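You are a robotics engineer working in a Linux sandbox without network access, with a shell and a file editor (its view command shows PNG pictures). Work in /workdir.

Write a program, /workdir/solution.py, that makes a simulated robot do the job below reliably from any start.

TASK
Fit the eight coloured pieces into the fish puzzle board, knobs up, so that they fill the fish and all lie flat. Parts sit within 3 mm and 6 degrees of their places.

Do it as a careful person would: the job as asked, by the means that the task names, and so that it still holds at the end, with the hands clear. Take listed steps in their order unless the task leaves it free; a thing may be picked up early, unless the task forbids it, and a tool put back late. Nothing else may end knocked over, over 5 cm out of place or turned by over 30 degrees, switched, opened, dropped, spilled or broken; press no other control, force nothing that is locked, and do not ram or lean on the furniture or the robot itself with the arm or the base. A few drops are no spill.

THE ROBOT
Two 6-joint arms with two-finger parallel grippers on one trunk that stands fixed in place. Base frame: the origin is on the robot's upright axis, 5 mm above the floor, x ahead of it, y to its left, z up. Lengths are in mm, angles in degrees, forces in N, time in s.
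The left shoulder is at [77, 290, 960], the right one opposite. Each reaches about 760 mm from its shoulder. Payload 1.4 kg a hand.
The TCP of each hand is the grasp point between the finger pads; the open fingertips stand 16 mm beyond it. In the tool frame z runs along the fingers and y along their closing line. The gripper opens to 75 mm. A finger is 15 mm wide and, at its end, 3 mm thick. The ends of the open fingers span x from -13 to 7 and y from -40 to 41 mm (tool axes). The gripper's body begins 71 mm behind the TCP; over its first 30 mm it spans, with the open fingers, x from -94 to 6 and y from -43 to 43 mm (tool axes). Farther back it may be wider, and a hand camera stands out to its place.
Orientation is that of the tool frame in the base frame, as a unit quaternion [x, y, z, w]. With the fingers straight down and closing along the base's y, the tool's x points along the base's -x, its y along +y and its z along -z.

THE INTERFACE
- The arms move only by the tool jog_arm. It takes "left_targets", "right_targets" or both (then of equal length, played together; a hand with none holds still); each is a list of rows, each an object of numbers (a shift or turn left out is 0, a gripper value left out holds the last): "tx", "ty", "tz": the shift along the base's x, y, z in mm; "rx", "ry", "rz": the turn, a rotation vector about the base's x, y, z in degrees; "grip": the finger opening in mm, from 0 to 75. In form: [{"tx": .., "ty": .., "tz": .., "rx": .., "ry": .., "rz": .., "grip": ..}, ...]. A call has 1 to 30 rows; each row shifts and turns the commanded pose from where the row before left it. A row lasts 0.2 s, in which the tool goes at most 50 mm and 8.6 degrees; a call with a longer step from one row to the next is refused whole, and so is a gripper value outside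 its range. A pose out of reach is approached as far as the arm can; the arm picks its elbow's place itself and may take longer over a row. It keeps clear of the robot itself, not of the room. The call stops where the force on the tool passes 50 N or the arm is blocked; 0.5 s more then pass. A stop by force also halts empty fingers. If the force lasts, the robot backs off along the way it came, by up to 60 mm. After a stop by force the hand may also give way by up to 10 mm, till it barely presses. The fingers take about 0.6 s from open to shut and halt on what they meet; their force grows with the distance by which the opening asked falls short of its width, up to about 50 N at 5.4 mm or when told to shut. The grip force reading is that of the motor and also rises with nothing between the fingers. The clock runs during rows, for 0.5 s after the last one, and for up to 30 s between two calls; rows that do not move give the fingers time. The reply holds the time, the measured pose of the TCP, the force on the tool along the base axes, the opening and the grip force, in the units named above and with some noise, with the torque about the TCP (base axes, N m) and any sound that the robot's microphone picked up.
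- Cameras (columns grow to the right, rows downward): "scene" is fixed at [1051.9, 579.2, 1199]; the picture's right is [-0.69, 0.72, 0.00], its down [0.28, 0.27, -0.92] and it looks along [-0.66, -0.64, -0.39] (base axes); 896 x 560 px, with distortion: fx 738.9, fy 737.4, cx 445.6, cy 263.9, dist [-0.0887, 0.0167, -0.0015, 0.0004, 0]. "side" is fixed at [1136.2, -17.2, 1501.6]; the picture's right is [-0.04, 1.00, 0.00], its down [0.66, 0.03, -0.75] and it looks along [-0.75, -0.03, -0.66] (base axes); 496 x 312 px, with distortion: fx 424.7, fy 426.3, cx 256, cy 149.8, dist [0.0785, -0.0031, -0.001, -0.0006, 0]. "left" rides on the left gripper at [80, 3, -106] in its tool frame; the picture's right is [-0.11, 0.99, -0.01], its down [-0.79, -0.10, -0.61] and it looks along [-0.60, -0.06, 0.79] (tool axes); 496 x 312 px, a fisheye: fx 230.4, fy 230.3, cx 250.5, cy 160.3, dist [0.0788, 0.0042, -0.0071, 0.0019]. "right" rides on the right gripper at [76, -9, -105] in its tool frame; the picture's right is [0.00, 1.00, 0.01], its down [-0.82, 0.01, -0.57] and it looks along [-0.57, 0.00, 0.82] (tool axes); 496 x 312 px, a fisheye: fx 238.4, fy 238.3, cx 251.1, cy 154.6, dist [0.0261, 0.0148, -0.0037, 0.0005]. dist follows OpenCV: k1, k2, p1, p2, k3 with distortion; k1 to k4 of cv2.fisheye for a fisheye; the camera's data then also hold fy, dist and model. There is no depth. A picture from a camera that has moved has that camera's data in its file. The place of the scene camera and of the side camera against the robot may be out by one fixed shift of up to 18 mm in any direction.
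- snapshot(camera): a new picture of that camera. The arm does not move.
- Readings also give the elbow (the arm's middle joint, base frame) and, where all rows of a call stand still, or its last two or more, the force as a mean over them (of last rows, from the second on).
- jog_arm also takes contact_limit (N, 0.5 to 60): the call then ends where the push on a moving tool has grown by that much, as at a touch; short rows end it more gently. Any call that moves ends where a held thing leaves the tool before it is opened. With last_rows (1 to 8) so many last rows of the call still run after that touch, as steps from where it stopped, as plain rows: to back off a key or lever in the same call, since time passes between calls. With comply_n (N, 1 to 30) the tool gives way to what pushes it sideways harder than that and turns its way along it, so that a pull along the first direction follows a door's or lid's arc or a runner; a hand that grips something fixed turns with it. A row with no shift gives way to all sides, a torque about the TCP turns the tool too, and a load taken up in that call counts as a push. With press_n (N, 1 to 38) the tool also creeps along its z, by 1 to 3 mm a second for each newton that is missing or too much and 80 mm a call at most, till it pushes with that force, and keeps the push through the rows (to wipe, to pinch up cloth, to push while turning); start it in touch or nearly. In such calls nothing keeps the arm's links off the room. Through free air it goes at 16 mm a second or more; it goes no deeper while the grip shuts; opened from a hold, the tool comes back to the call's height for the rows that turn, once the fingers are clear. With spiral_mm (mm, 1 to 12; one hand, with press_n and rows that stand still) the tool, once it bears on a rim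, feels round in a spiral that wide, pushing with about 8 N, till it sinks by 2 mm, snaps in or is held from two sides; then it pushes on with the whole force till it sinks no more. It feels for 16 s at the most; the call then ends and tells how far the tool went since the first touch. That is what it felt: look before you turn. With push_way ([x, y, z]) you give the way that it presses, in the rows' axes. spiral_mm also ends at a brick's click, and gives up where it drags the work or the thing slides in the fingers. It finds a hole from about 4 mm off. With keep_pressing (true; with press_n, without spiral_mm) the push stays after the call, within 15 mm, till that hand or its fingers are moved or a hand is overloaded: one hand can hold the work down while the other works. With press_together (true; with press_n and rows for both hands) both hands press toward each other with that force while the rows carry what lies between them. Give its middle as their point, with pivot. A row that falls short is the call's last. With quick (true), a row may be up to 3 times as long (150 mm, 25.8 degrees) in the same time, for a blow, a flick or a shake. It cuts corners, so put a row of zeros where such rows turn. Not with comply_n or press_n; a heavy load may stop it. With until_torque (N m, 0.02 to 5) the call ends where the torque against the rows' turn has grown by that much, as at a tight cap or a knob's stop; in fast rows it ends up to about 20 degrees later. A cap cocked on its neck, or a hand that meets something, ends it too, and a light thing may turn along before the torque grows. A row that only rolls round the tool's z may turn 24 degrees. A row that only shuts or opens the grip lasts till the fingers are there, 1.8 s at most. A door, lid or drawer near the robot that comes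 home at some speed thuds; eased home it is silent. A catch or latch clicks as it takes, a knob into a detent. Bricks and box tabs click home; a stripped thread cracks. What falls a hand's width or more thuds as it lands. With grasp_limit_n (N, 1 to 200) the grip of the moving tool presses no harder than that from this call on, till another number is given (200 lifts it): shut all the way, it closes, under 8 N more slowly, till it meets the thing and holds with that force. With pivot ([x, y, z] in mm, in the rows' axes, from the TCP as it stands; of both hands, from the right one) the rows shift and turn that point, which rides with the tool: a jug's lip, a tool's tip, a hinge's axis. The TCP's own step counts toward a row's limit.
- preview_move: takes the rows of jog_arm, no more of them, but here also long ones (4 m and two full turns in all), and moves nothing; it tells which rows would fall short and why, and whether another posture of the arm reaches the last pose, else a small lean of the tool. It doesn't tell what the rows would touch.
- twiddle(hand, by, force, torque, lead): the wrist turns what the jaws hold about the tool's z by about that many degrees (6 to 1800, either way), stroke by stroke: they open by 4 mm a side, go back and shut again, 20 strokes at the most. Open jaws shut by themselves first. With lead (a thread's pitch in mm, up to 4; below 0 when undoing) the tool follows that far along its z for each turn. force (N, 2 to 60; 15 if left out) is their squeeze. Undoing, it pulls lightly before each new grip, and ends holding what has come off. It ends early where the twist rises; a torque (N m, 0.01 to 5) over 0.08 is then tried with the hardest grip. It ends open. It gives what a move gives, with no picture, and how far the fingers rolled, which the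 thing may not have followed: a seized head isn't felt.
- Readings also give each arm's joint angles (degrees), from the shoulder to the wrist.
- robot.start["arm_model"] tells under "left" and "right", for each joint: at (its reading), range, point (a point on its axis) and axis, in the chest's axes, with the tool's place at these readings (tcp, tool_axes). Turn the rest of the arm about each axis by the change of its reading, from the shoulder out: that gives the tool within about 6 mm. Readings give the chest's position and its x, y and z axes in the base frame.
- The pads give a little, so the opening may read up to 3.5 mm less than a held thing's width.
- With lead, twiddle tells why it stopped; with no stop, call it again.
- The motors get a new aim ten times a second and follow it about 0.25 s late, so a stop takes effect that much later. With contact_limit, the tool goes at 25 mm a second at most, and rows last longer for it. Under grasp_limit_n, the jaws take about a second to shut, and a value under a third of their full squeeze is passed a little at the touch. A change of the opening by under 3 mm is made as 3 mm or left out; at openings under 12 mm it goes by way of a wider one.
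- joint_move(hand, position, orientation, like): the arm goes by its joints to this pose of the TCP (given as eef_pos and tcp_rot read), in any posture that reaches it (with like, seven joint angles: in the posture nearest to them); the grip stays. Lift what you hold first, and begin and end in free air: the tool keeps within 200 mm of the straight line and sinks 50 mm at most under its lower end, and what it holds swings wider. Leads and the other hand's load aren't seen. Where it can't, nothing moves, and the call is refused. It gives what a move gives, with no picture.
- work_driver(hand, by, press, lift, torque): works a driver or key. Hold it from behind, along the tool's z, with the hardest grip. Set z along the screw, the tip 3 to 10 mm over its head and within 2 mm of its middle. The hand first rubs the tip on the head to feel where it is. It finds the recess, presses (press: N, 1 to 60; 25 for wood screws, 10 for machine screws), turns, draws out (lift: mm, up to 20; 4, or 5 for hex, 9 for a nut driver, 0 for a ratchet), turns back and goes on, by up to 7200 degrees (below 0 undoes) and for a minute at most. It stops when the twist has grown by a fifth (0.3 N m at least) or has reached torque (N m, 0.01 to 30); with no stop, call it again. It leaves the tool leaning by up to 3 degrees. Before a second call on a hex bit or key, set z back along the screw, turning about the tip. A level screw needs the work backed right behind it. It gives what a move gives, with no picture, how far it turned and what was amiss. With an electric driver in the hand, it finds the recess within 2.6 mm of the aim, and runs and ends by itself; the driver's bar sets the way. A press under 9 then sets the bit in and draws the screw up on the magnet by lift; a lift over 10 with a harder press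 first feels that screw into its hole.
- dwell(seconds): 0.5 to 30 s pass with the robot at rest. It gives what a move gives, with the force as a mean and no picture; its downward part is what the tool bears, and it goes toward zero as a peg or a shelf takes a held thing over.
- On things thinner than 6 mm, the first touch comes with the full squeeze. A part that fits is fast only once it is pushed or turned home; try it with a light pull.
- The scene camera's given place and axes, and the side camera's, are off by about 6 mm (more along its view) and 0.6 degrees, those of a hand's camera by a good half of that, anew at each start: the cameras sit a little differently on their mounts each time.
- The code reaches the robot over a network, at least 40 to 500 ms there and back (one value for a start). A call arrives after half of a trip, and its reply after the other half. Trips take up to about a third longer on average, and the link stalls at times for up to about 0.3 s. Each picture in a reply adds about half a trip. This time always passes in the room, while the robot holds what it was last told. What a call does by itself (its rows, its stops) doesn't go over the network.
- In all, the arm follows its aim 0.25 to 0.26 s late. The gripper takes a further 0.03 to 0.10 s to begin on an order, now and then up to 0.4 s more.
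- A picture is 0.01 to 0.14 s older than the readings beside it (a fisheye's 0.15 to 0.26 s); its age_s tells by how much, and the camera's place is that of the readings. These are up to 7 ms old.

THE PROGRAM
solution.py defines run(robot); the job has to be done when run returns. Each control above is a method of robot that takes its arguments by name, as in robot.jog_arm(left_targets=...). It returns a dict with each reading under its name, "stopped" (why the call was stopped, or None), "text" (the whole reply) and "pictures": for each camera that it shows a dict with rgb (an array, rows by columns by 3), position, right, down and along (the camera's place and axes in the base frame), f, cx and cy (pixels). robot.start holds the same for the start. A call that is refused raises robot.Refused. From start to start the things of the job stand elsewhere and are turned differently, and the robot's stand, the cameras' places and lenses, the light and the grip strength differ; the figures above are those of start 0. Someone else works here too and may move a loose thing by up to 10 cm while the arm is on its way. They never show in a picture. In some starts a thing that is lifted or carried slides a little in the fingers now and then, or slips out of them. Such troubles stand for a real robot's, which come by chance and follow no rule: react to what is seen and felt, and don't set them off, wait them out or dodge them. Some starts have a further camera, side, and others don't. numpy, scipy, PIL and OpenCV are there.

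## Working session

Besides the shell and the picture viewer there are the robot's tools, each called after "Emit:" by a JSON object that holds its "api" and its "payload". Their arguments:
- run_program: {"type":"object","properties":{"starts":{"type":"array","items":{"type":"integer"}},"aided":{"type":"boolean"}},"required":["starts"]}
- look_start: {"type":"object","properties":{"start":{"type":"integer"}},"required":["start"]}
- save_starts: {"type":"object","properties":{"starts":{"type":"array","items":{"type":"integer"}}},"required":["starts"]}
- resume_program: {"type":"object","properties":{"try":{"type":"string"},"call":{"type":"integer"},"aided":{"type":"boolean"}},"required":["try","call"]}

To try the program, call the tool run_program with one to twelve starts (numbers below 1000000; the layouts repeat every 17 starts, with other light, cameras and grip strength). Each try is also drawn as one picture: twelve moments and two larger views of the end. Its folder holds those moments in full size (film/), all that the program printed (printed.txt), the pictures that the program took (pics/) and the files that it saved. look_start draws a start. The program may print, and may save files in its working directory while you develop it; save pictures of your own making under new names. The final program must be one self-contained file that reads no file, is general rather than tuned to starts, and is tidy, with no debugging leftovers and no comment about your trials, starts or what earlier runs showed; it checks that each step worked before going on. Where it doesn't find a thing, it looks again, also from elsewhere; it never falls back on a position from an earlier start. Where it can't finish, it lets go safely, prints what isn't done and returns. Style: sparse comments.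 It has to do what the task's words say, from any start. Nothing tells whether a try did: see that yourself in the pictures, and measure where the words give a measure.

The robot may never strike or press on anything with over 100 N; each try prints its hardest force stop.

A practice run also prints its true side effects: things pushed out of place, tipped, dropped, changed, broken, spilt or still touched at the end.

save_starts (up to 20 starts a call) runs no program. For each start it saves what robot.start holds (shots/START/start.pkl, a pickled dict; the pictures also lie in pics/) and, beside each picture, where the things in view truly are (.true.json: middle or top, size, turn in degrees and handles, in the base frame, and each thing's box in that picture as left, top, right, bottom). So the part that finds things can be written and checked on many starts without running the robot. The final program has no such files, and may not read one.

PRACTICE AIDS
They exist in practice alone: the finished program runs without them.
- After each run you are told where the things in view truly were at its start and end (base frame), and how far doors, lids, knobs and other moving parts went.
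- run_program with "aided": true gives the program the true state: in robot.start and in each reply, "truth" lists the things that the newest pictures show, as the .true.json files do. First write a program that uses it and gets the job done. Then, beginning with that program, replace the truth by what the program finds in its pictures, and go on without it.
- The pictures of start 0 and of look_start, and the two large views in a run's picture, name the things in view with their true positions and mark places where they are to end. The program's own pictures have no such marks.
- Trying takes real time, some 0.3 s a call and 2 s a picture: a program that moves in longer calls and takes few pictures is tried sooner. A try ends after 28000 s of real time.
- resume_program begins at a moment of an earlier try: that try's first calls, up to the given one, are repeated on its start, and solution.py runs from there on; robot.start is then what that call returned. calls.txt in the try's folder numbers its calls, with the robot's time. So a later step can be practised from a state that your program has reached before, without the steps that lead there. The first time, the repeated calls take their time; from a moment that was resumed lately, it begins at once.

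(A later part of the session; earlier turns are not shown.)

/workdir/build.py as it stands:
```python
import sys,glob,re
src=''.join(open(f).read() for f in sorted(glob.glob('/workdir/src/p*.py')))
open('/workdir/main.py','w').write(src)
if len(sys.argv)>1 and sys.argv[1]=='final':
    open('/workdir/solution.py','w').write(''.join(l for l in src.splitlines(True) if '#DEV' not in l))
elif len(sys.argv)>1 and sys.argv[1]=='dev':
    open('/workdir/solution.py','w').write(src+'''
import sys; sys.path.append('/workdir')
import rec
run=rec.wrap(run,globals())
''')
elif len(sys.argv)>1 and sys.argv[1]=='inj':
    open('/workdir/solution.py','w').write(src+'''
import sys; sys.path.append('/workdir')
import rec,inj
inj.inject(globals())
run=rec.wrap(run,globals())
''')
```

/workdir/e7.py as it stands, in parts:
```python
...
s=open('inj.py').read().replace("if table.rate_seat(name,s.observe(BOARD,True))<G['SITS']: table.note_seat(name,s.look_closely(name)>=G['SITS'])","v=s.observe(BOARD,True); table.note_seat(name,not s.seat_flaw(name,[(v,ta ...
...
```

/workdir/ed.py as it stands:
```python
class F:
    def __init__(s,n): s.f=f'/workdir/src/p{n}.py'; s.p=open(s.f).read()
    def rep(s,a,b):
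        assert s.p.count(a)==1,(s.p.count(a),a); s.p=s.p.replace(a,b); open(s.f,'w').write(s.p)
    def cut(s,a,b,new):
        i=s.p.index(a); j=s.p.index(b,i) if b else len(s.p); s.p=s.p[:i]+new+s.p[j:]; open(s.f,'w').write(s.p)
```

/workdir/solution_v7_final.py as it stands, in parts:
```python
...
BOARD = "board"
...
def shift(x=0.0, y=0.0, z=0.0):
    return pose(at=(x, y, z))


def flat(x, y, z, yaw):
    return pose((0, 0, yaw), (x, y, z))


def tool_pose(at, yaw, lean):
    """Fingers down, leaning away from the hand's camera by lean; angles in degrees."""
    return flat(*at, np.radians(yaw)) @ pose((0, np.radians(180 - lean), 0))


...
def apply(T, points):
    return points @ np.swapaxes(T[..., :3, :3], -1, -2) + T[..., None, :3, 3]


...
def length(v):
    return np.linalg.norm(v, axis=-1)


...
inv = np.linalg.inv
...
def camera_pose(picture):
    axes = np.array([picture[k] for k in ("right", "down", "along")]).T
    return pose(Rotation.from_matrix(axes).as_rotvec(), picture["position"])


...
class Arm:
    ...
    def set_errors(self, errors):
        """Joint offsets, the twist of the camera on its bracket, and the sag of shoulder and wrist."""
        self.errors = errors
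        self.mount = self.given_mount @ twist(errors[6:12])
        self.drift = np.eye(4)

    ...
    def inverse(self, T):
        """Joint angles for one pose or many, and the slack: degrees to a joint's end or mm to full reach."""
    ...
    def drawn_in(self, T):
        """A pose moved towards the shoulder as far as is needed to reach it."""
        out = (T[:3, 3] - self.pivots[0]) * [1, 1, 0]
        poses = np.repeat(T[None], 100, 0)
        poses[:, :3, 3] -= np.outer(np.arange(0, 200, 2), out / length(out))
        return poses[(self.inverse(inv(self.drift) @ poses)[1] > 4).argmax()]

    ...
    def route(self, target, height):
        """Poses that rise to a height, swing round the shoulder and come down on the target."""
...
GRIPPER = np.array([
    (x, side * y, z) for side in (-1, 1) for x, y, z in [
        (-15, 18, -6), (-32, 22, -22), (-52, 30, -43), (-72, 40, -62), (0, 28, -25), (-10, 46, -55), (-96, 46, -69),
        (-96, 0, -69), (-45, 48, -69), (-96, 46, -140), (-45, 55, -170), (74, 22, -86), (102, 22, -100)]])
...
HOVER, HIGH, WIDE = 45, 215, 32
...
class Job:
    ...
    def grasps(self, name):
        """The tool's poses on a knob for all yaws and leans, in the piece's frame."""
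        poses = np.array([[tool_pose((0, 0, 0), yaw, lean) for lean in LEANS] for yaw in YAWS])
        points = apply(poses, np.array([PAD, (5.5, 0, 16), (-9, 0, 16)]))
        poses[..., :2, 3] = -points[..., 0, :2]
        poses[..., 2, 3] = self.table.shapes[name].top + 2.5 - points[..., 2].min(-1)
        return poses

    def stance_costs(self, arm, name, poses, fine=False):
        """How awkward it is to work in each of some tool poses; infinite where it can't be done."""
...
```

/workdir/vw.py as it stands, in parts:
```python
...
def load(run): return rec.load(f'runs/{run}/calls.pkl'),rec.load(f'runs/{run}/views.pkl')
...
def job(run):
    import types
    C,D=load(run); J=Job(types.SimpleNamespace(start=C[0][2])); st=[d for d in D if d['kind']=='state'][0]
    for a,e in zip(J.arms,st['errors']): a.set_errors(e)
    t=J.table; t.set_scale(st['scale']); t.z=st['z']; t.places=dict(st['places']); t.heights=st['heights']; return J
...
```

View /workdir/runs/033_start217/film.png

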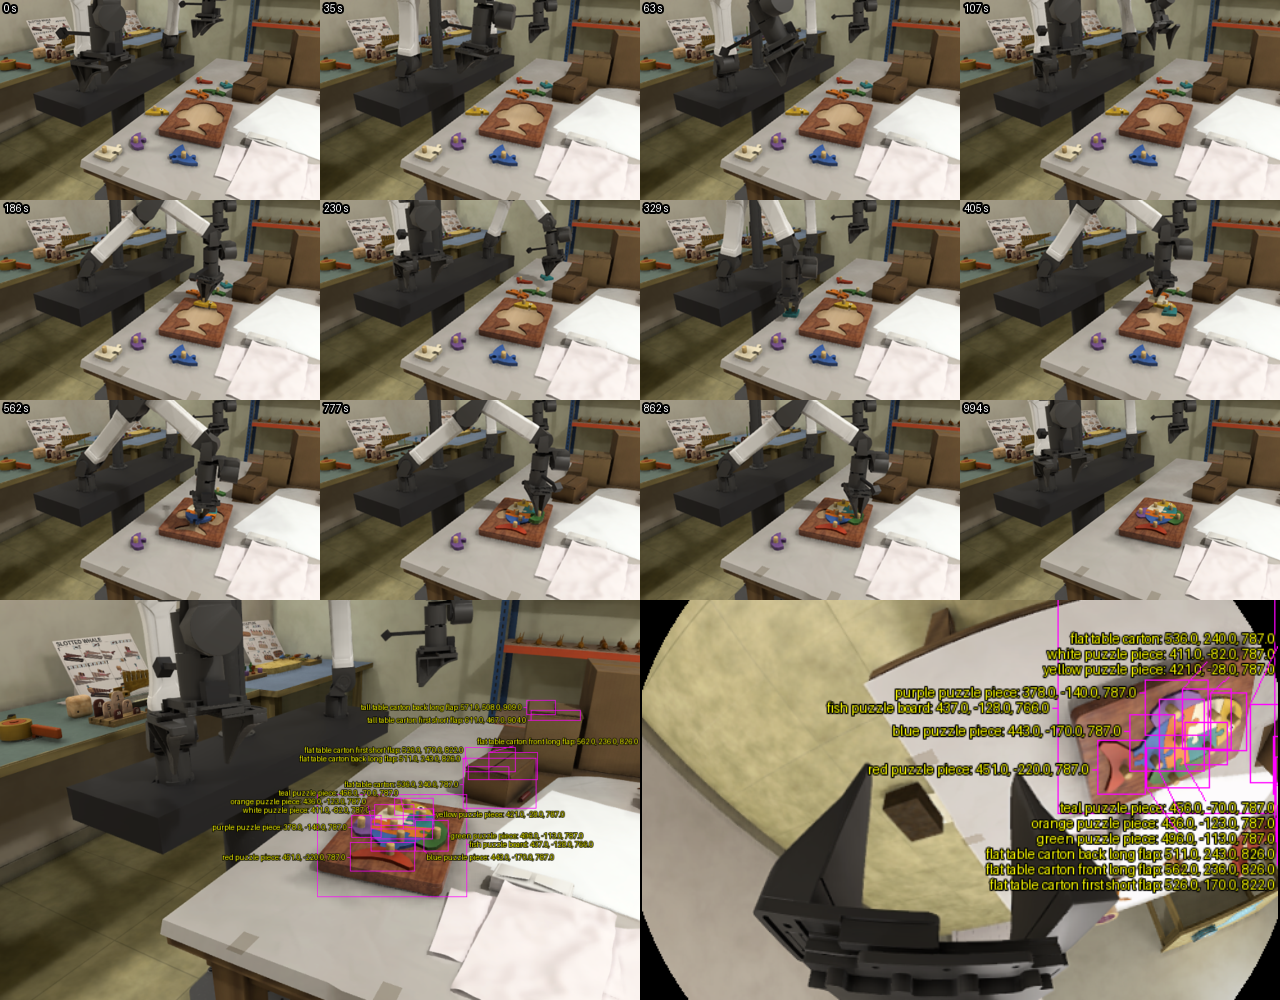

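```bash
cd /workdir && python build.py && sed -n '470,478p' runs/033_start222/calls.txt | tr '\n' ';'; python - <<'E' | head -50
from vw import *
import json
J=job('032_start120'); a=J.arms[0]; J.arm=a
p=json.load(open('runs/033_start222/pics/472_left.json'))
T=camera_pose(p)@inv(a.given_mount); a.set_errors(np.zeros(14)); a.q=a.inverse(T)[0]
print(np.degrees(a.q).round(),T[:3,3].round())
z=J.table.z+HIGH
R=a.route(tool_pose((260,420,z),25,5),z); q,s=a.inverse(R)
for r,qq,ss in list(zip(R,q,s))[:8]: print(r[:3,3].round(),np.degrees(qq).round(),ss.round(1))
E
```

```text
470 685.6 s jog_arm;471 685.7 s snapshot;472 687.0 s jog_arm;473 687.0 s snapshot;474 688.4 s jog_arm;475 689.4 s jog_arm;476 691.9 s jog_arm;477 691.9 s snapshot;478 693.1 s joint_move;[ 45.  53.  67.  69. 128.  97.] [419.  36. 815.]
[419.  36. 853.] [ 45.  51.  63.  76. 128.  97.] 12.4
[419.  36. 891.] [ 45.  50.  56.  83. 128.  97.] 4.6
[385.  61. 930.] [ 46.  37.  69.  84. 127.  98.] 4.1
[295. 127. 968.] [ 49.  12.  97.  84. 127. 102.] 4.0
[391.  94. 968.] [ 41.  30.  71.  84. 126.  90.] 4.2
[431. 108. 968.] [ 35.  34.  64.  81. 124.  80.] 6.9
[432. 143. 968.] [ 30.  27.  74.  74. 122.  73.] 14.0
[429. 177. 968.] [ 25.  22.  81.  69. 119.  65.] 19.4
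```

```bash
cd /workdir && cat > t51.py <<'E'
from vw import *
J=job('032_start120'); a=J.arms[0]; J.arm=a; t=J.table; rng=np.random.default_rng(1); z=t.z+HIGH
t.heights[:]=0; t.places={BOARD:t.places[BOARD]}
G=J.grasps('green').reshape(-1,4,4); bad=n=0; det=[]; low=[]
while n<400:
    P=flat(rng.uniform(220,680),rng.uniform(-200,500),t.z,0)@G; c=J.stance_costs(a,'green',P); ok=np.flatnonzero(c<5)
    if not len(ok): continue
    T=a.drawn_in(shift(z=HOVER)@P[rng.choice(ok)]); a.q=a.inverse(T)[0]; n+=1
    R=a.route(tool_pose((260,420,z),25,5),z); q,s=a.inverse(R); det.append(length(R[3,:2,3]-T[:2,3])); low.append(apply(R,GRIPPER)[...,0].min())
    if s.min()<-3:
        bad+=1
        if bad<5: print(T[:3,3].round(),np.degrees(a.q).round(),s.argmin(),np.degrees(q[s.argmin()]).round())
print('bad',bad,'of',n,'pull-in',np.percentile(det,[50,75,90,99]).round())
E
python t51.py | head; python - <<'E'
from ed import F
f=F(2)
f.cut('    def drawn_in','    def paced','''    def drawn_in(self, T, lean=0.0):
        """A pose moved towards the shoulder as far as is needed to reach it, leaning out by so many degrees a mm."""
        out = (T[:3, 3] - self.pivots[0]) * [1, 1, 0]
        moves = np.outer(np.arange(0, 200, 2), -out / length(out))
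        poses = np.repeat(T[None], len(moves), 0)
        poses[:, :3, 3] += moves
        poses[:, :3, :3] = Rotation.from_rotvec(np.cross([0, 0, np.radians(lean)], moves)).as_matrix() @ T[:3, :3]
        return poses[(self.inverse(inv(self.drift) @ poses)[1] > 4).argmax()]

''')
f.rep('''self.drawn_in(flat(*self.pivots[0, :2], 0, swing) @ held_out))''','''self.drawn_in(flat(*self.pivots[0, :2], 0, swing) @ held_out, 0.15))''')
E
python build.py; python t51.py | head
```

```text
[519. 223. 827.] [ 15.  56.  58.  78. 120. 106.] 3 [ 15.  62.  14. 115. 120. 106.]
[471. 151. 827.] [  10.   48.   75.   68.   50. -105.] 3 [  10.   45.   48.   98.   50. -105.]
bad 2 of 400 pull-in [  0.  28.  52. 132.]
bad 0 of 400 pull-in [ 0. 16. 28. 52.]
```

```bash
cd /workdir && python build.py final && awk 'length>120' solution.py; grep -n "trace('\|keep(\|DEV\|open(\|truth" solution.py | head -3; python -c "import solution"; rm -rf src_v8; cp -r src src_v8; cp solution.py solution_v8_final.py
```

```text
(no output)
```

Emit:
{"api": "run_program", "payload": {"starts": [306,307,308,309,312,313,314,315,316,321,322,324]}}

```text
start 306: the program ran to its end; ended at 1144 s after 668 calls; force stops 0; side effects: none; picture: runs/034_start306/film.png
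truly, at the start (base frame, mm): fish puzzle board middle [557.0, -109.0, 756.0], turned -92.0 degrees; yellow puzzle piece middle [578.0, -299.0, 759.0], turned 102.0 degrees; teal puzzle piece middle [367.0, 190.0, 759.0], turned 98.0 degrees; white puzzle piece middle [460.0, -390.0, 759.0], turned -103.0 degrees; orange puzzle piece middle [400.0, -217.0, 759.0], turned 137.0 degrees; blue puzzle piece middle [595.0, -398.0, 759.0], turned 28.0 degrees; red puzzle piece middle [403.0, -3.0, 759.0], turned 174.0 degrees; green puzzle piece middle [441.0, 158.0, 759.0], turned -64.0 degrees; purple puzzle piece middle [518.0, 373.0, 759.0], turned 160.0 degrees; flat table carton back long flap middle [636.0, 274.0, 818.0], turned to -0.0 degrees (shut 0.0, open 110.0); flat table carton first short flap middle [651.0, 200.0, 814.0], turned to -0.0 degrees (shut 0.0, open 110.0); flat table carton front long flap middle [687.0, 266.0, 818.0], turned to -0.0 degrees (shut 0.0, open 110.0); flat table carton middle [661.0, 270.0, 778.0], turned 82.0 degrees
truly, at the end (base frame, mm): fish puzzle board middle [557.0, -109.0, 756.0], turned -92.0 degrees; yellow puzzle piece middle [561.0, -19.0, 774.0], turned -93.0 degrees; teal puzzle piece middle [584.0, -61.0, 774.0], turned -92.0 degrees; white puzzle piece middle [542.0, -64.0, 774.0], turned -92.0 degrees; orange puzzle piece middle [557.0, -104.0, 774.0], turned -92.0 degrees; blue puzzle piece middle [556.0, -146.0, 774.0], turned -92.0 degrees; red puzzle piece middle [553.0, -192.0, 774.0], turned -92.0 degrees; green puzzle piece middle [612.0, -106.0, 774.0], turned -93.0 degrees; purple puzzle piece middle [503.0, -109.0, 774.0], turned -92.0 degrees; tall table carton first short flap middle [673.0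, 500.0, 892.0], turned to -0.0 degrees (shut 0.0, open 110.0); flat table carton back long flap middle [636.0, 274.0, 818.0], turned to -0.0 degrees (shut 0.0, open 110.0)
truly, parts that move: flat table carton back long flap turns from 0 (shut) to 110 (open) degrees: -0 at the start, -0 to -0 on the way, -0 at the end; flat table carton first short flap turns from 0 (shut) to 110 (open) degrees: -0 at the start, -0 to -0 on the way, -0 at the end; flat table carton front long flap turns from 0 (shut) to 110 (open) degrees: -0 at the start, -0 to -0 on the way, -0 at the end; tall table carton first short flap turns from 0 (shut) to 110 (open) degrees: -0 at the start, -0 to -0 on the way, -0 at the end; tall table carton back long flap turns from 0 (shut) to 110 (open) degrees: -0 at the start, -0 to -0 on the way, -0 at the end; tall table carton front long flap turns from 0 (shut) to 110 (open) degrees: -0 at the start, -0 to -0 on the way, -0 at the end; flat table carton second short flap turns from 0 (shut) to 110 (open) degrees: -0 at the start, -0 to -0 on the way, -0 at the end
Trying again: lost sight of the yellow piece.
Trying again: the right arm stopped: stopped in row 19 (right hand): the held thing left the tool; the commanded pose is now the measured one.
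All eight pieces lie flat in the board.

start 307: the program ran to its end; ended at 1020 s after 573 calls; force stops 0; side effects: none; picture: runs/034_start307/film.png
truly, at the start (base frame, mm): fish puzzle board middle [497.0, -185.0, 766.0], turned -75.0 degrees; yellow puzzle piece middle [339.0, -226.0, 770.0], turned -47.0 degrees; teal puzzle piece middle [459.0, 176.0, 770.0], turned 24.0 degrees; white puzzle piece middle [484.0, -475.0, 770.0], turned 1.0 degrees; orange puzzle piece middle [453.0, 41.0, 770.0], turned -168.0 degrees; blue puzzle piece middle [590.0, -488.0, 770.0], turned 99.0 degrees; red puzzle piece middle [407.0, -400.0, 770.0], turned 93.0 degrees; green puzzle piece middle [604.0, 24.0, 770.0], turned -171.0 degrees; purple puzzle piece middle [521.0, 275.0, 770.0], turned 17.0 degrees; flat table carton back long flap middle [628.0, 199.0, 825.0], turned to -0.0 degrees (shut 0.0, open 110.0); flat table carton first short flap middle [639.0, 128.0, 820.0], turned to -0.0 degrees (shut 0.0, open 110.0)
truly, at the end (base frame, mm): fish puzzle board middle [497.0, -185.0, 766.0], turned -75.0 degrees; yellow puzzle piece middle [473.0, -94.0, 786.0], turned -76.0 degrees; teal puzzle piece middle [510.0, -129.0, 786.0], turned -76.0 degrees; white puzzle piece middle [469.0, -144.0, 786.0], turned -76.0 degrees; orange puzzle piece middle [496.0, -181.0, 786.0], turned -76.0 degrees; blue puzzle piece middle [506.0, -223.0, 786.0], turned -76.0 degrees; red puzzle piece middle [519.0, -270.0, 786.0], turned -75.0 degrees; green puzzle piece middle [550.0, -166.0, 786.0], turned -76.0 degrees; purple puzzle piece middle [443.0, -202.0, 786.0], turned -76.0 degrees; tall table carton back long flap middle [657.0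, 418.0, 899.0], turned to -0.0 degrees (shut 0.0, open 110.0); tall table carton first short flap middle [665.0, 365.0, 895.0], turned to -0.0 degrees (shut 0.0, open 110.0)
truly, parts that move: flat table carton back long flap turns from 0 (shut) to 110 (open) degrees: -0 at the start, -0 to -0 on the way, -0 at the end; flat table carton first short flap turns from 0 (shut) to 110 (open) degrees: -0 at the start, -0 to -0 on the way, -0 at the end; flat table carton front long flap turns from 0 (shut) to 110 (open) degrees: -0 at the start, -0 to -0 on the way, -0 at the end; flat table carton second short flap turns from 0 (shut) to 110 (open) degrees: -0 at the start, -0 to -0 on the way, -0 at the end; tall table carton first short flap turns from 0 (shut) to 110 (open) degrees: -0 at the start, -0 to -0 on the way, -0 at the end; tall table carton back long flap turns from 0 (shut) to 110 (open) degrees: -0 at the start, -0 to -0 on the way, -0 at the end; tall table carton front long flap turns from 0 (shut) to 110 (open) degrees: -0 at the start, -0 to -0 on the way, -0 at the end
Trying again: lost sight of the orange piece.
All eight pieces lie flat in the board.

start 308: the program ran to its end; ended at 954 s after 758 calls; force stops 0; side effects: none; picture: runs/034_start308/film.png
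truly, at the start (base frame, mm): fish puzzle board middle [407.0, -74.0, 752.0], turned -85.0 degrees; yellow puzzle piece middle [237.0, 371.0, 756.0], turned -113.0 degrees; teal puzzle piece middle [255.0, 225.0, 756.0], turned 169.0 degrees; white puzzle piece middle [362.0, 402.0, 756.0], turned 9.0 degrees; orange puzzle piece middle [272.0, 134.0, 756.0], turned -100.0 degrees; blue puzzle piece middle [452.0, -361.0, 756.0], turned 45.0 degrees; red puzzle piece middle [227.0, -126.0, 756.0], turned -1.0 degrees; green puzzle piece middle [433.0, -276.0, 756.0], turned 24.0 degrees; purple puzzle piece middle [290.0, -355.0, 756.0], turned 136.0 degrees; flat table carton back long flap middle [473.0, 306.0, 812.0], turned to -0.0 degrees (shut 0.0, open 110.0); flat table carton second short flap middle [505.0, 372.0, 807.0], turned to -0.0 degrees (shut 0.0, open 110.0); tall table carton back long flap middle [562.0, 491.0, 888.0], turned to -0.0 degrees (shut 0.0, open 110.0); tall table carton first short flap middle [587.0, 442.0, 884.0], turned to -0.0 degrees (shut 0.0, open 110.0); flat table carton front long flap middle [523.0, 300.0, 812.0], turned to -0.0 degrees (shut 0.0, open 110.0); flat table carton middle [498.0, 303.0, 773.0], turned 84.0 degrees; flat table carton first short flap middle [491.0, 234.0, 807.0], turned to -0.0 degrees (shut 0.0, open 110.0)
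truly, at the end (base frame, mm): fish puzzle board middle [407.0, -74.0, 752.0], turned -85.0 degrees; yellow puzzle piece middle [397.0, 28.0, 774.0], turned -85.0 degrees; teal puzzle piece middle [430.0, -16.0, 774.0], turned -85.0 degrees; white puzzle piece middle [384.0, -25.0, 774.0], turned -85.0 degrees; orange puzzle piece middle [406.0, -68.0, 774.0], turned -84.0 degrees; blue puzzle piece middle [410.0, -116.0, 774.0], turned -85.0 degrees; red puzzle piece middle [416.0, -168.0, 774.0], turned -84.0 degrees; green puzzle piece middle [468.0, -61.0, 774.0], turned -85.0 degrees; purple puzzle piece middle [346.0, -82.0, 774.0], turned -85.0 degrees; flat table carton back long flap middle [473.0, 306.0, 812.0], turned to -0.0 degrees (shut 0.0, open 110.0); flat table carton second short flap middle [505.0, 372.0, 807.0], turned to -0.0 degrees (shut 0.0, open 110.0); tall table carton back long flap middle [562.0, 491.0, 888.0], turned to -0.0 degrees (shut 0.0, open 110.0); flat table carton front long flap middle [523.0, 300.0, 812.0], turned to -0.0 degrees (shut 0.0, open 110.0); flat table carton middle [498.0, 303.0, 773.0], turned 84.0 degrees; flat table carton first short flap middle [491.0, 234.0, 807.0], turned to -0.0 degrees (shut 0.0, open 110.0); tall table carton first short flap middle [587.0, 442.0, 884.0], turned to -0.0 degrees (shut 0.0, open 110.0)
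truly, parts that move: flat table carton back long flap turns from 0 (shut) to 110 (open) degrees: -0 at the start, -0 to -0 on the way, -0 at the end; flat table carton second short flap turns from 0 (shut) to 110 (open) degrees: -0 at the start, -0 to -0 on the way, -0 at the end; tall table carton back long flap turns from 0 (shut) to 110 (open) degrees: -0 at the start, -0 to -0 on the way, -0 at the end; tall table carton first short flap turns from 0 (shut) to 110 (open) degrees: -0 at the start, -0 to -0 on the way, -0 at the end; flat table carton front long flap turns from 0 (shut) to 110 (open) degrees: -0 at the start, -0 to -0 on the way, -0 at the end; flat table carton first short flap turns from 0 (shut) to 110 (open) degrees: -0 at the start, -0 to -0 on the way, -0 at the end; tall table carton front long flap turns from 0 (shut) to 110 (open) degrees: -0 at the start, -0 to -0 on the way, -0 at the end
Trying again: the right arm stopped: out of reach.
Trying again: the green piece does not go in.
All eight pieces lie flat in the board.

start 309: the program ran to its end; ended at 821 s after 531 calls; force stops 0; side effects: none; picture: runs/034_start309/film.png
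truly, at the start (base frame, mm): fish puzzle board middle [526.0, -156.0, 754.0], turned -95.0 degrees; yellow puzzle piece middle [568.0, 72.0, 757.0], turned -159.0 degrees; teal puzzle piece middle [371.0, -87.0, 757.0], turned 58.0 degrees; white puzzle piece middle [572.0, -445.0, 757.0], turned 123.0 degrees; orange puzzle piece middle [448.0, 226.0, 757.0], turned -74.0 degrees; blue puzzle piece middle [416.0, -462.0, 757.0], turned -110.0 degrees; red puzzle piece middle [416.0, -359.0, 757.0], turned 76.0 degrees; green puzzle piece middle [606.0, -345.0, 757.0], turned 13.0 degrees; purple puzzle piece middle [468.0, 82.0, 757.0], turned 118.0 degrees; flat table carton first short flap middle [658.0, 150.0, 808.0], turned to -0.0 degrees (shut 0.0, open 110.0); flat table carton back long flap middle [644.0, 221.0, 813.0], turned to -0.0 degrees (shut 0.0, open 110.0)
truly, at the end (base frame, mm): fish puzzle board middle [526.0, -156.0, 754.0], turned -95.0 degrees; yellow puzzle piece middle [534.0, -59.0, 774.0], turned -95.0 degrees; teal puzzle piece middle [557.0, -106.0, 774.0], turned -95.0 degrees; white puzzle piece middle [512.0, -107.0, 774.0], turned -96.0 degrees; orange puzzle piece middle [526.0, -151.0, 774.0], turned -95.0 degrees; blue puzzle piece middle [522.0, -197.0, 774.0], turned -94.0 degrees; red puzzle piece middle [519.0, -245.0, 774.0], turned -95.0 degrees; green puzzle piece middle [584.0, -155.0, 774.0], turned -95.0 degrees; purple puzzle piece middle [468.0, -154.0, 774.0], turned -95.0 degrees; tall table carton back long flap middle [680.0, 434.0, 880.0], turned to -0.0 degrees (shut 0.0, open 110.0); tall table carton first short flap middle [687.0, 384.0, 876.0], turned to -0.0 degrees (shut 0.0, open 110.0)
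truly, parts that move: flat table carton first short flap turns from 0 (shut) to 110 (open) degrees: -0 at the start, -0 to -0 on the way, -0 at the end; flat table carton back long flap turns from 0 (shut) to 110 (open) degrees: -0 at the start, -0 to -0 on the way, -0 at the end; flat table carton front long flap turns from 0 (shut) to 110 (open) degrees: -0 at the start, -0 to -0 on the way, -0 at the end; tall table carton first short flap turns from 0 (shut) to 110 (open) degrees: -0 at the start, -0 to -0 on the way, -0 at the end; tall table carton back long flap turns from 0 (shut) to 110 (open) degrees: -0 at the start, -0 to -0 on the way, -0 at the end; tall table carton front long flap turns from 0 (shut) to 110 (open) degrees: -0 at the start, -0 to -0 on the way, -0 at the end; flat table carton second short flap turns from 0 (shut) to 110 (open) degrees: -0 at the start, -0 to -0 on the way, -0 at the end
All eight pieces lie flat in the board.

start 312: the program ran to its end; ended at 1033 s after 562 calls; force stops 0; side effects: none; picture: runs/034_start312/film.png
truly, at the start (base frame, mm): fish puzzle board middle [428.0, -14.0, 763.0], turned -81.0 degrees; yellow puzzle piece middle [472.0, -328.0, 767.0], turned -34.0 degrees; teal puzzle piece middle [353.0, -345.0, 767.0], turned -45.0 degrees; white puzzle piece middle [374.0, 383.0, 767.0], turned -143.0 degrees; orange puzzle piece middle [240.0, 142.0, 767.0], turned -9.0 degrees; blue puzzle piece middle [392.0, 217.0, 767.0], turned -169.0 degrees; red puzzle piece middle [359.0, -229.0, 767.0], turned 87.0 degrees; green puzzle piece middle [270.0, 310.0, 767.0], turned -166.0 degrees; purple puzzle piece middle [462.0, -221.0, 767.0], turned -165.0 degrees; flat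 table carton first short flap middle [511.0, 285.0, 818.0], turned to -0.0 degrees (shut 0.0, open 110.0); flat table carton back long flap middle [493.0, 357.0, 823.0], turned to -0.0 degrees (shut 0.0, open 110.0); flat table carton front long flap middle [543.0, 351.0, 823.0], turned to -0.0 degrees (shut 0.0, open 110.0); flat table carton middle [518.0, 354.0, 784.0], turned 84.0 degrees
truly, at the end (base frame, mm): fish puzzle board middle [428.0, -14.0, 763.0], turned -81.0 degrees; yellow puzzle piece middle [413.0, 83.0, 784.0], turned -81.0 degrees; teal puzzle piece middle [447.0, 43.0, 784.0], turned -81.0 degrees; white puzzle piece middle [404.0, 31.0, 784.0], turned -81.0 degrees; orange puzzle piece middle [428.0, -9.0, 784.0], turned -81.0 degrees; blue puzzle piece middle [434.0, -55.0, 784.0], turned -81.0 degrees; red puzzle piece middle [442.0, -104.0, 784.0], turned -81.0 degrees; green puzzle piece middle [486.0, 0.0, 784.0], turned -82.0 degrees; purple puzzle piece middle [371.0, -26.0, 784.0], turned -81.0 degrees; flat table carton back long flap middle [493.0, 356.0, 823.0], turned to -0.0 degrees (shut 0.0, open 110.0); flat table carton second short flap middle [525.0, 422.0, 818.0], turned to -0.0 degrees (shut 0.0, open 110.0); flat table carton first short flap middle [512.0, 285.0, 818.0], turned to -0.0 degrees (shut 0.0, open 110.0); flat table carton front long flap middle [544.0, 351.0, 823.0], turned to -0.0 degrees (shut 0.0, open 110.0); flat table carton middle [518.0, 354.0, 784.0], turned 84.0 degrees; tall table carton first short flap middle [563.0, 576.0, 900.0], turned to -0.0 degrees (shut 0.0, open 110.0); tall table carton back long flap middle [537.0, 627.0, 904.0], turned to -0.0 degrees (shut 0.0, open 110.0)
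truly, parts that move: flat table carton first short flap turns from 0 (shut) to 110 (open) degrees: -0 at the start, -0 to -0 on the way, -0 at the end; flat table carton back long flap turns from 0 (shut) to 110 (open) degrees: -0 at the start, -0 to -0 on the way, -0 at the end; flat table carton front long flap turns from 0 (shut) to 110 (open) degrees: -0 at the start, -0 to -0 on the way, -0 at the end; flat table carton second short flap turns from 0 (shut) to 110 (open) degrees: -0 at the start, -0 to -0 on the way, -0 at the end; tall table carton first short flap turns from 0 (shut) to 110 (open) degrees: -0 at the start, -0 to -0 on the way, -0 at the end; tall table carton back long flap turns from 0 (shut) to 110 (open) degrees: -0 at the start, -0 to -0 on the way, -0 at the end; tall table carton front long flap turns from 0 (shut) to 110 (open) degrees: -0 at the start, -0 to -0 on the way, -0 at the end
Trying again: lost sight of the yellow piece.
All eight pieces lie flat in the board.

start 313: the program ran to its end; ended at 867 s after 528 calls; force stops 0; side effects: none; picture: runs/034_start313/film.png
truly, at the start (base frame, mm): fish puzzle board middle [497.0, -185.0, 752.0], turned -76.0 degrees; yellow puzzle piece middle [516.0, -393.0, 755.0], turned 97.0 degrees; teal puzzle piece middle [352.0, 106.0, 755.0], turned -43.0 degrees; white puzzle piece middle [371.0, -519.0, 755.0], turned 172.0 degrees; orange puzzle piece middle [385.0, 11.0, 755.0], turned 83.0 degrees; blue puzzle piece middle [450.0, 231.0, 755.0], turned -51.0 degrees; red puzzle piece middle [388.0, -427.0, 755.0], turned 21.0 degrees; green puzzle piece middle [502.0, 89.0, 755.0], turned -113.0 degrees; purple puzzle piece middle [586.0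, -508.0, 755.0], turned 11.0 degrees; tall table carton back long flap middle [679.0, 428.0, 886.0], turned to -0.0 degrees (shut 0.0, open 110.0); flat table carton back long flap middle [604.0, 174.0, 813.0], turned to -0.0 degrees (shut 0.0, open 110.0); flat table carton second short flap middle [642.0, 238.0, 808.0], turned to -0.0 degrees (shut 0.0, open 110.0); tall table carton first short flap middle [706.0, 382.0, 881.0], turned to -0.0 degrees (shut 0.0, open 110.0); flat table carton middle [629.0, 169.0, 773.0], turned 80.0 degrees; flat table carton front long flap middle [655.0, 165.0, 813.0], turned to -0.0 degrees (shut 0.0, open 110.0); tall table carton middle [710.0, 425.0, 810.0], turned 85.0 degrees
truly, at the end (base frame, mm): fish puzzle board middle [497.0, -185.0, 752.0], turned -76.0 degrees; yellow puzzle piece middle [473.0, -91.0, 772.0], turned -76.0 degrees; teal puzzle piece middle [510.0, -127.0, 772.0], turned -76.0 degrees; white puzzle piece middle [468.0, -143.0, 772.0], turned -76.0 degrees; orange puzzle piece middle [495.0, -180.0, 772.0], turned -76.0 degrees; blue puzzle piece middle [507.0, -224.0, 772.0], turned -75.0 degrees; red puzzle piece middle [519.0, -272.0, 772.0], turned -76.0 degrees; green puzzle piece middle [552.0, -165.0, 772.0], turned -76.0 degrees; purple puzzle piece middle [442.0, -202.0, 772.0], turned -75.0 degrees; tall table carton back long flap middle [679.0, 428.0, 886.0], turned to -0.0 degrees (shut 0.0, open 110.0)
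truly, parts that move: tall table carton back long flap turns from 0 (shut) to 110 (open) degrees: -0 at the start, -0 to -0 on the way, -0 at the end; flat table carton back long flap turns from 0 (shut) to 110 (open) degrees: -0 at the start, -0 to -0 on the way, -0 at the end; flat table carton second short flap turns from 0 (shut) to 110 (open) degrees: -0 at the start, -0 to -0 on the way, -0 at the end; tall table carton first short flap turns from 0 (shut) to 110 (open) degrees: -0 at the start, -0 to -0 on the way, -0 at the end; flat table carton front long flap turns from 0 (shut) to 110 (open) degrees: -0 at the start, -0 to -0 on the way, -0 at the end; flat table carton first short flap turns from 0 (shut) to 110 (open) degrees: -0 at the start, -0 to -0 on the way, -0 at the end; tall table carton front long flap turns from 0 (shut) to 110 (open) degrees: -0 at the start, -0 to -0 on the way, -0 at the end; tall table carton second short flap turns from 0 (shut) to 110 (open) degrees: -0 at the start, -0 to -0 on the way, -0 at the end
Trying again: lost sight of the yellow piece.
All eight pieces lie flat in the board.

start 314: the program ran to its end; ended at 952 s after 529 calls; force stops 0; side effects: none; picture: runs/034_start314/film.png
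truly, at the start (base frame, mm): fish puzzle board middle [431.0, -149.0, 752.0], turned -6.0 degrees; yellow puzzle piece middle [330.0, -431.0, 756.0], turned 108.0 degrees; teal puzzle piece middle [361.0, 46.0, 756.0], turned -37.0 degrees; white puzzle piece middle [367.0, 177.0, 756.0], turned 158.0 degrees; orange puzzle piece middle [463.0, -331.0, 756.0], turned -9.0 degrees; blue puzzle piece middle [502.0, -457.0, 756.0], turned 64.0 degrees; red puzzle piece middle [334.0, -333.0, 756.0], turned 76.0 degrees; green puzzle piece middle [474.0, 159.0, 756.0], turned -62.0 degrees; purple puzzle piece middle [374.0, 305.0, 756.0], turned 63.0 degrees; flat table carton first short flap middle [615.0, 147.0, 806.0], turned to -0.0 degrees (shut 0.0, open 110.0); flat table carton back long flap middle [613.0, 219.0, 810.0], turned to -0.0 degrees (shut 0.0, open 110.0); carving wrapped in paper middle [700.0, -228.0, 756.0], turned 167.0 degrees; flat table carton front long flap middle [660.0, 203.0, 810.0], turned to -0.0 degrees (shut 0.0, open 110.0); flat table carton middle [637.0, 211.0, 772.0], turned 71.0 degrees
truly, at the end (base frame, mm): fish puzzle board middle [431.0, -149.0, 752.0], turned -6.0 degrees; yellow puzzle piece middle [331.0, -139.0, 773.0], turned -6.0 degrees; teal puzzle piece middle [379.0, -115.0, 773.0], turned -6.0 degrees; white puzzle piece middle [380.0, -162.0, 773.0], turned -5.0 degrees; orange puzzle piece middle [426.0, -149.0, 773.0], turned -5.0 degrees; blue puzzle piece middle [472.0, -153.0, 773.0], turned -5.0 degrees; red puzzle piece middle [524.0, -158.0, 773.0], turned -6.0 degrees; green puzzle piece middle [431.0, -88.0, 773.0], turned -6.0 degrees; purple puzzle piece middle [428.0, -208.0, 773.0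], turned -6.0 degrees; tall table carton first short flap middle [674.0, 412.0, 879.0], turned to -0.0 degrees (shut 0.0, open 110.0); flat table carton back long flap middle [613.0, 219.0, 810.0], turned to -0.0 degrees (shut 0.0, open 110.0); tall table carton back long flap middle [683.0, 464.0, 883.0], turned to -0.0 degrees (shut 0.0, open 110.0); flat table carton first short flap middle [615.0, 147.0, 806.0], turned to -0.0 degrees (shut 0.0, open 110.0)
truly, parts that move: flat table carton first short flap turns from 0 (shut) to 110 (open) degrees: -0 at the start, -0 to -0 on the way, -0 at the end; flat table carton back long flap turns from 0 (shut) to 110 (open) degrees: -0 at the start, -0 to -0 on the way, -0 at the end; flat table carton front long flap turns from 0 (shut) to 110 (open) degrees: -0 at the start, -0 to -0 on the way, -0 at the end; tall table carton first short flap turns from 0 (shut) to 110 (open) degrees: -0 at the start, -0 to -0 on the way, -0 at the end; tall table carton back long flap turns from 0 (shut) to 110 (open) degrees: -0 at the start, -0 to -0 on the way, -0 at the end; tall table carton front long flap turns from 0 (shut) to 110 (open) degrees: -0 at the start, -0 to -0 on the way, -0 at the end; flat table carton second short flap turns from 0 (shut) to 110 (open) degrees: -0 at the start, -0 to -0 on the way, -0 at the end
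All eight pieces lie flat in the board.

start 315: the program ran to its end; ended at 961 s after 693 calls; force stops 0; side effects: none; picture: runs/034_start315/film.png
truly, at the start (base frame, mm): fish puzzle board middle [549.0, -202.0, 762.0], turned -89.0 degrees; yellow puzzle piece middle [468.0, 340.0, 766.0], turned 180.0 degrees; teal puzzle piece middle [408.0, -41.0, 766.0], turned -34.0 degrees; white puzzle piece middle [413.0, 43.0, 766.0], turned -1.0 degrees; orange puzzle piece middle [537.0, 18.0, 766.0], turned 71.0 degrees; blue puzzle piece middle [441.0, -444.0, 766.0], turned 147.0 degrees; red puzzle piece middle [392.0, -278.0, 766.0], turned 5.0 degrees; green puzzle piece middle [494.0, 139.0, 766.0], turned -147.0 degrees; purple puzzle piece middle [619.0, -412.0, 766.0], turned 94.0 degrees; tall table carton back long flap middle [733.0, 407.0, 900.0], turned to -0.0 degrees (shut 0.0, open 110.0); flat table carton back long flap middle [671.0, 186.0, 820.0], turned to -0.0 degrees (shut 0.0, open 110.0); tall table carton first short flap middle [741.0, 353.0, 895.0], turned to -0.0 degrees (shut 0.0, open 110.0)
truly, at the end (base frame, mm): fish puzzle board middle [549.0, -202.0, 762.0], turned -89.0 degrees; yellow puzzle piece middle [547.0, -111.0, 781.0], turned -89.0 degrees; teal puzzle piece middle [573.0, -152.0, 781.0], turned -89.0 degrees; white puzzle piece middle [532.0, -157.0, 781.0], turned -89.0 degrees; orange puzzle piece middle [549.0, -197.0, 781.0], turned -89.0 degrees; blue puzzle piece middle [549.0, -239.0, 781.0], turned -90.0 degrees; red puzzle piece middle [549.0, -286.0, 781.0], turned -89.0 degrees; green puzzle piece middle [603.0, -195.0, 781.0], turned -89.0 degrees; purple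 puzzle piece middle [495.0, -205.0, 781.0], turned -89.0 degrees
truly, parts that move: tall table carton back long flap turns from 0 (shut) to 110 (open) degrees: -0 at the start, -0 to -0 on the way, -0 at the end; flat table carton back long flap turns from 0 (shut) to 110 (open) degrees: -0 at the start, -0 to -0 on the way, -0 at the end; tall table carton first short flap turns from 0 (shut) to 110 (open) degrees: -0 at the start, -0 to -0 on the way, -0 at the end; flat table carton first short flap turns from 0 (shut) to 110 (open) degrees: -0 at the start, -0 to -0 on the way, -0 at the end; tall table carton front long flap turns from 0 (shut) to 110 (open) degrees: -0 at the start, -0 to -0 on the way, -0 at the end; flat table carton second short flap turns from 0 (shut) to 110 (open) degrees: -0 at the start, -0 to -0 on the way, -0 at the end; flat table carton front long flap turns from 0 (shut) to 110 (open) degrees: -0 at the start, -0 to -0 on the way, -0 at the end
Trying again: lost sight of the yellow piece.
Trying again: the blue piece hangs askew in the fingers.
All eight pieces lie flat in the board.

start 316: the program ran to its end; ended at 1001 s after 578 calls; force stops 0; side effects: none; picture: runs/034_start316/film.png
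truly, at the start (base frame, mm): fish puzzle board middle [458.0, -154.0, 758.0], turned 16.0 degrees; yellow puzzle piece middle [578.0, -340.0, 761.0], turned 112.0 degrees; teal puzzle piece middle [368.0, 172.0, 761.0], turned 167.0 degrees; white puzzle piece middle [552.0, -427.0, 761.0], turned 157.0 degrees; orange puzzle piece middle [425.0, 397.0, 761.0], turned -43.0 degrees; blue puzzle piece middle [417.0, -429.0, 761.0], turned 147.0 degrees; red puzzle piece middle [376.0, -354.0, 761.0], turned 109.0 degrees; green puzzle piece middle [562.0, 81.0, 761.0], turned 17.0 degrees; purple puzzle piece middle [426.0, 96.0, 761.0], turned -14.0 degrees; flat table carton first short flap middle [595.0, 173.0, 815.0], turned to -0.0 degrees (shut 0.0, open 110.0); flat table carton back long flap middle [579.0, 246.0, 820.0], turned to -0.0 degrees (shut 0.0, open 110.0); flat table carton front long flap middle [630.0, 239.0, 820.0], turned to -0.0 degrees (shut 0.0, open 110.0); flat table carton middle [605.0, 242.0, 780.0], turned 82.0 degrees; flat table carton second short flap middle [614.0, 312.0, 815.0], turned to -0.0 degrees (shut 0.0, open 110.0); tall table carton first short flap middle [618.0, 404.0, 883.0], turned to -0.0 degrees (shut 0.0, open 110.0); tall table carton back long flap middle [587.0, 446.0, 888.0], turned to -0.0 degrees (shut 0.0, open 110.0)
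truly, at the end (base frame, mm): fish puzzle board middle [458.0, -154.0, 758.0], turned 16.0 degrees; yellow puzzle piece middle [373.0, -178.0, 776.0], turned 16.0 degrees; teal puzzle piece middle [404.0, -144.0, 776.0], turned 16.0 degrees; white puzzle piece middle [419.0, -181.0, 776.0], turned 16.0 degrees; orange puzzle piece middle [452.0, -155.0, 776.0], turned 16.0 degrees; blue puzzle piece middle [492.0, -144.0, 776.0], turned 15.0 degrees; red puzzle piece middle [536.0, -132.0, 776.0], turned 16.0 degrees; green puzzle piece middle [438.0, -104.0, 776.0], turned 15.0 degrees; purple puzzle piece middle [473.0, -203.0, 776.0], turned 16.0 degrees; tall table carton back long flap middle [587.0, 446.0, 888.0], turned to -0.0 degrees (shut 0.0, open 110.0); tall table carton first short flap middle [618.0, 404.0, 883.0], turned to -0.0 degrees (shut 0.0, open 110.0); flat table carton back long flap middle [579.0, 246.0, 820.0], turned to -0.0 degrees (shut 0.0, open 110.0); tall table carton middle [617.0, 446.0, 814.0], turned 91.0 degrees; tall table carton front long flap middle [648.0, 446.0, 888.0], turned to -0.0 degrees (shut 0.0, open 110.0); flat table carton second short flap middle [614.0, 312.0, 815.0], turned to -0.0 degrees (shut 0.0, open 110.0); flat table carton middle [605.0, 242.0, 780.0], turned 82.0 degrees
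truly, parts that move: flat table carton first short flap turns from 0 (shut) to 110 (open) degrees: -0 at the start, -0 to -0 on the way, -0 at the end; flat table carton back long flap turns from 0 (shut) to 110 (open) degrees: -0 at the start, -0 to -0 on the way, -0 at the end; flat table carton front long flap turns from 0 (shut) to 110 (open) degrees: -0 at the start, -0 to -0 on the way, -0 at the end; flat table carton second short flap turns from 0 (shut) to 110 (open) degrees: -0 at the start, -0 to -0 on the way, -0 at the end; tall table carton first short flap turns from 0 (shut) to 110 (open) degrees: -0 at the start, -0 to -0 on the way, -0 at the end; tall table carton back long flap turns from 0 (shut) to 110 (open) degrees: -0 at the start, -0 to -0 on the way, -0 at the end; tall table carton front long flap turns from 0 (shut) to 110 (open) degrees: -0 at the start, -0 to -0 on the way, -0 at the end; tall table carton second short flap turns from 0 (shut) to 110 (open) degrees: -0 at the start, -0 to -0 on the way, -0 at the end
Trying again: lost sight of the red piece.
All eight pieces lie flat in the board.

start 321: the program ran to its end; ended at 845 s after 536 calls; force stops 0; side effects: none; picture: runs/034_start321/film.png
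truly, at the start (base frame, mm): fish puzzle board middle [540.0, -268.0, 752.0], turned 101.0 degrees; yellow puzzle piece middle [452.0, 240.0, 755.0], turned 57.0 degrees; teal puzzle piece middle [571.0, 4.0, 755.0], turned 117.0 degrees; white puzzle piece middle [409.0, -475.0, 755.0], turned -147.0 degrees; orange puzzle piece middle [371.0, 64.0, 755.0], turned 145.0 degrees; blue puzzle piece middle [655.0, -488.0, 755.0], turned 123.0 degrees; red puzzle piece middle [371.0, -113.0, 755.0], turned 175.0 degrees; green puzzle piece middle [522.0, -493.0, 755.0], turned 140.0 degrees; purple puzzle piece middle [351.0, 301.0, 755.0], turned 52.0 degrees; flat table carton back long flap middle [590.0, 192.0, 809.0], turned to -0.0 degrees (shut 0.0, open 110.0); flat table carton first short flap middle [607.0, 124.0, 805.0], turned to -0.0 degrees (shut 0.0, open 110.0); flat table carton front long flap middle [638.0, 187.0, 809.0], turned to -0.0 degrees (shut 0.0, open 110.0); flat table carton middle [614.0, 190.0, 771.0], turned 84.0 degrees; flat table carton second short flap middle [621.0, 256.0, 805.0], turned to -0.0 degrees (shut 0.0, open 110.0); dark red pen middle [682.0, 194.0, 747.0], turned 84.0 degrees; tall table carton first short flap middle [642.0, 387.0, 895.0], turned to -0.0 degrees (shut 0.0, open 110.0)
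truly, at the end (base frame, mm): fish puzzle board middle [540.0, -268.0, 752.0], turned 101.0 degrees; yellow puzzle piece middle [559.0, -364.0, 772.0], turned 101.0 degrees; teal puzzle piece middle [522.0, -326.0, 772.0], turned 102.0 degrees; white puzzle piece middle [565.0, -312.0, 772.0], turned 102.0 degrees; orange puzzle piece middle [540.0, -272.0, 772.0], turned 101.0 degrees; blue puzzle piece middle [531.0, -228.0, 772.0], turned 101.0 degrees; red puzzle piece middle [522.0, -178.0, 772.0], turned 101.0 degrees; green puzzle piece middle [482.0, -285.0, 772.0], turned 101.0 degrees; purple puzzle piece middle [596.0, -254.0, 772.0], turned 100.0 degrees; tall table carton back long flap middle [642.0, 446.0, 900.0], turned to -0.0 degrees (shut 0.0, open 110.0); tall table carton first short flap middle [642.0, 387.0, 895.0], turned to -0.0 degrees (shut 0.0, open 110.0); flat table carton second short flap middle [621.0, 256.0, 805.0], turned to -0.0 degrees (shut 0.0, open 110.0); flat table carton back long flap middle [590.0, 192.0, 809.0], turned to -0.0 degrees (shut 0.0, open 110.0); tall table carton middle [670.0, 426.0, 816.0], turned 55.0 degrees; tall table carton front long flap middle [698.0, 406.0, 900.0], turned to -0.0 degrees (shut 0.0, open 110.0)
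truly, parts that move: flat table carton back long flap turns from 0 (shut) to 110 (open) degrees: -0 at the start, -0 to -0 on the way, -0 at the end; flat table carton first short flap turns from 0 (shut) to 110 (open) degrees: -0 at the start, -0 to -0 on the way, -0 at the end; flat table carton front long flap turns from 0 (shut) to 110 (open) degrees: -0 at the start, -0 to -0 on the way, -0 at the end; flat table carton second short flap turns from 0 (shut) to 110 (open) degrees: -0 at the start, -0 to -0 on the way, -0 at the end; tall table carton first short flap turns from 0 (shut) to 110 (open) degrees: -0 at the start, -0 to -0 on the way, -0 at the end; tall table carton back long flap turns from 0 (shut) to 110 (open) degrees: -0 at the start, -0 to -0 on the way, -0 at the end; tall table carton front long flap turns from 0 (shut) to 110 (open) degrees: -0 at the start, -0 to -0 on the way, -0 at the end; tall table carton second short flap turns from 0 (shut) to 110 (open) degrees: -0 at the start, -0 to -0 on the way, -0 at the end
All eight pieces lie flat in the board.

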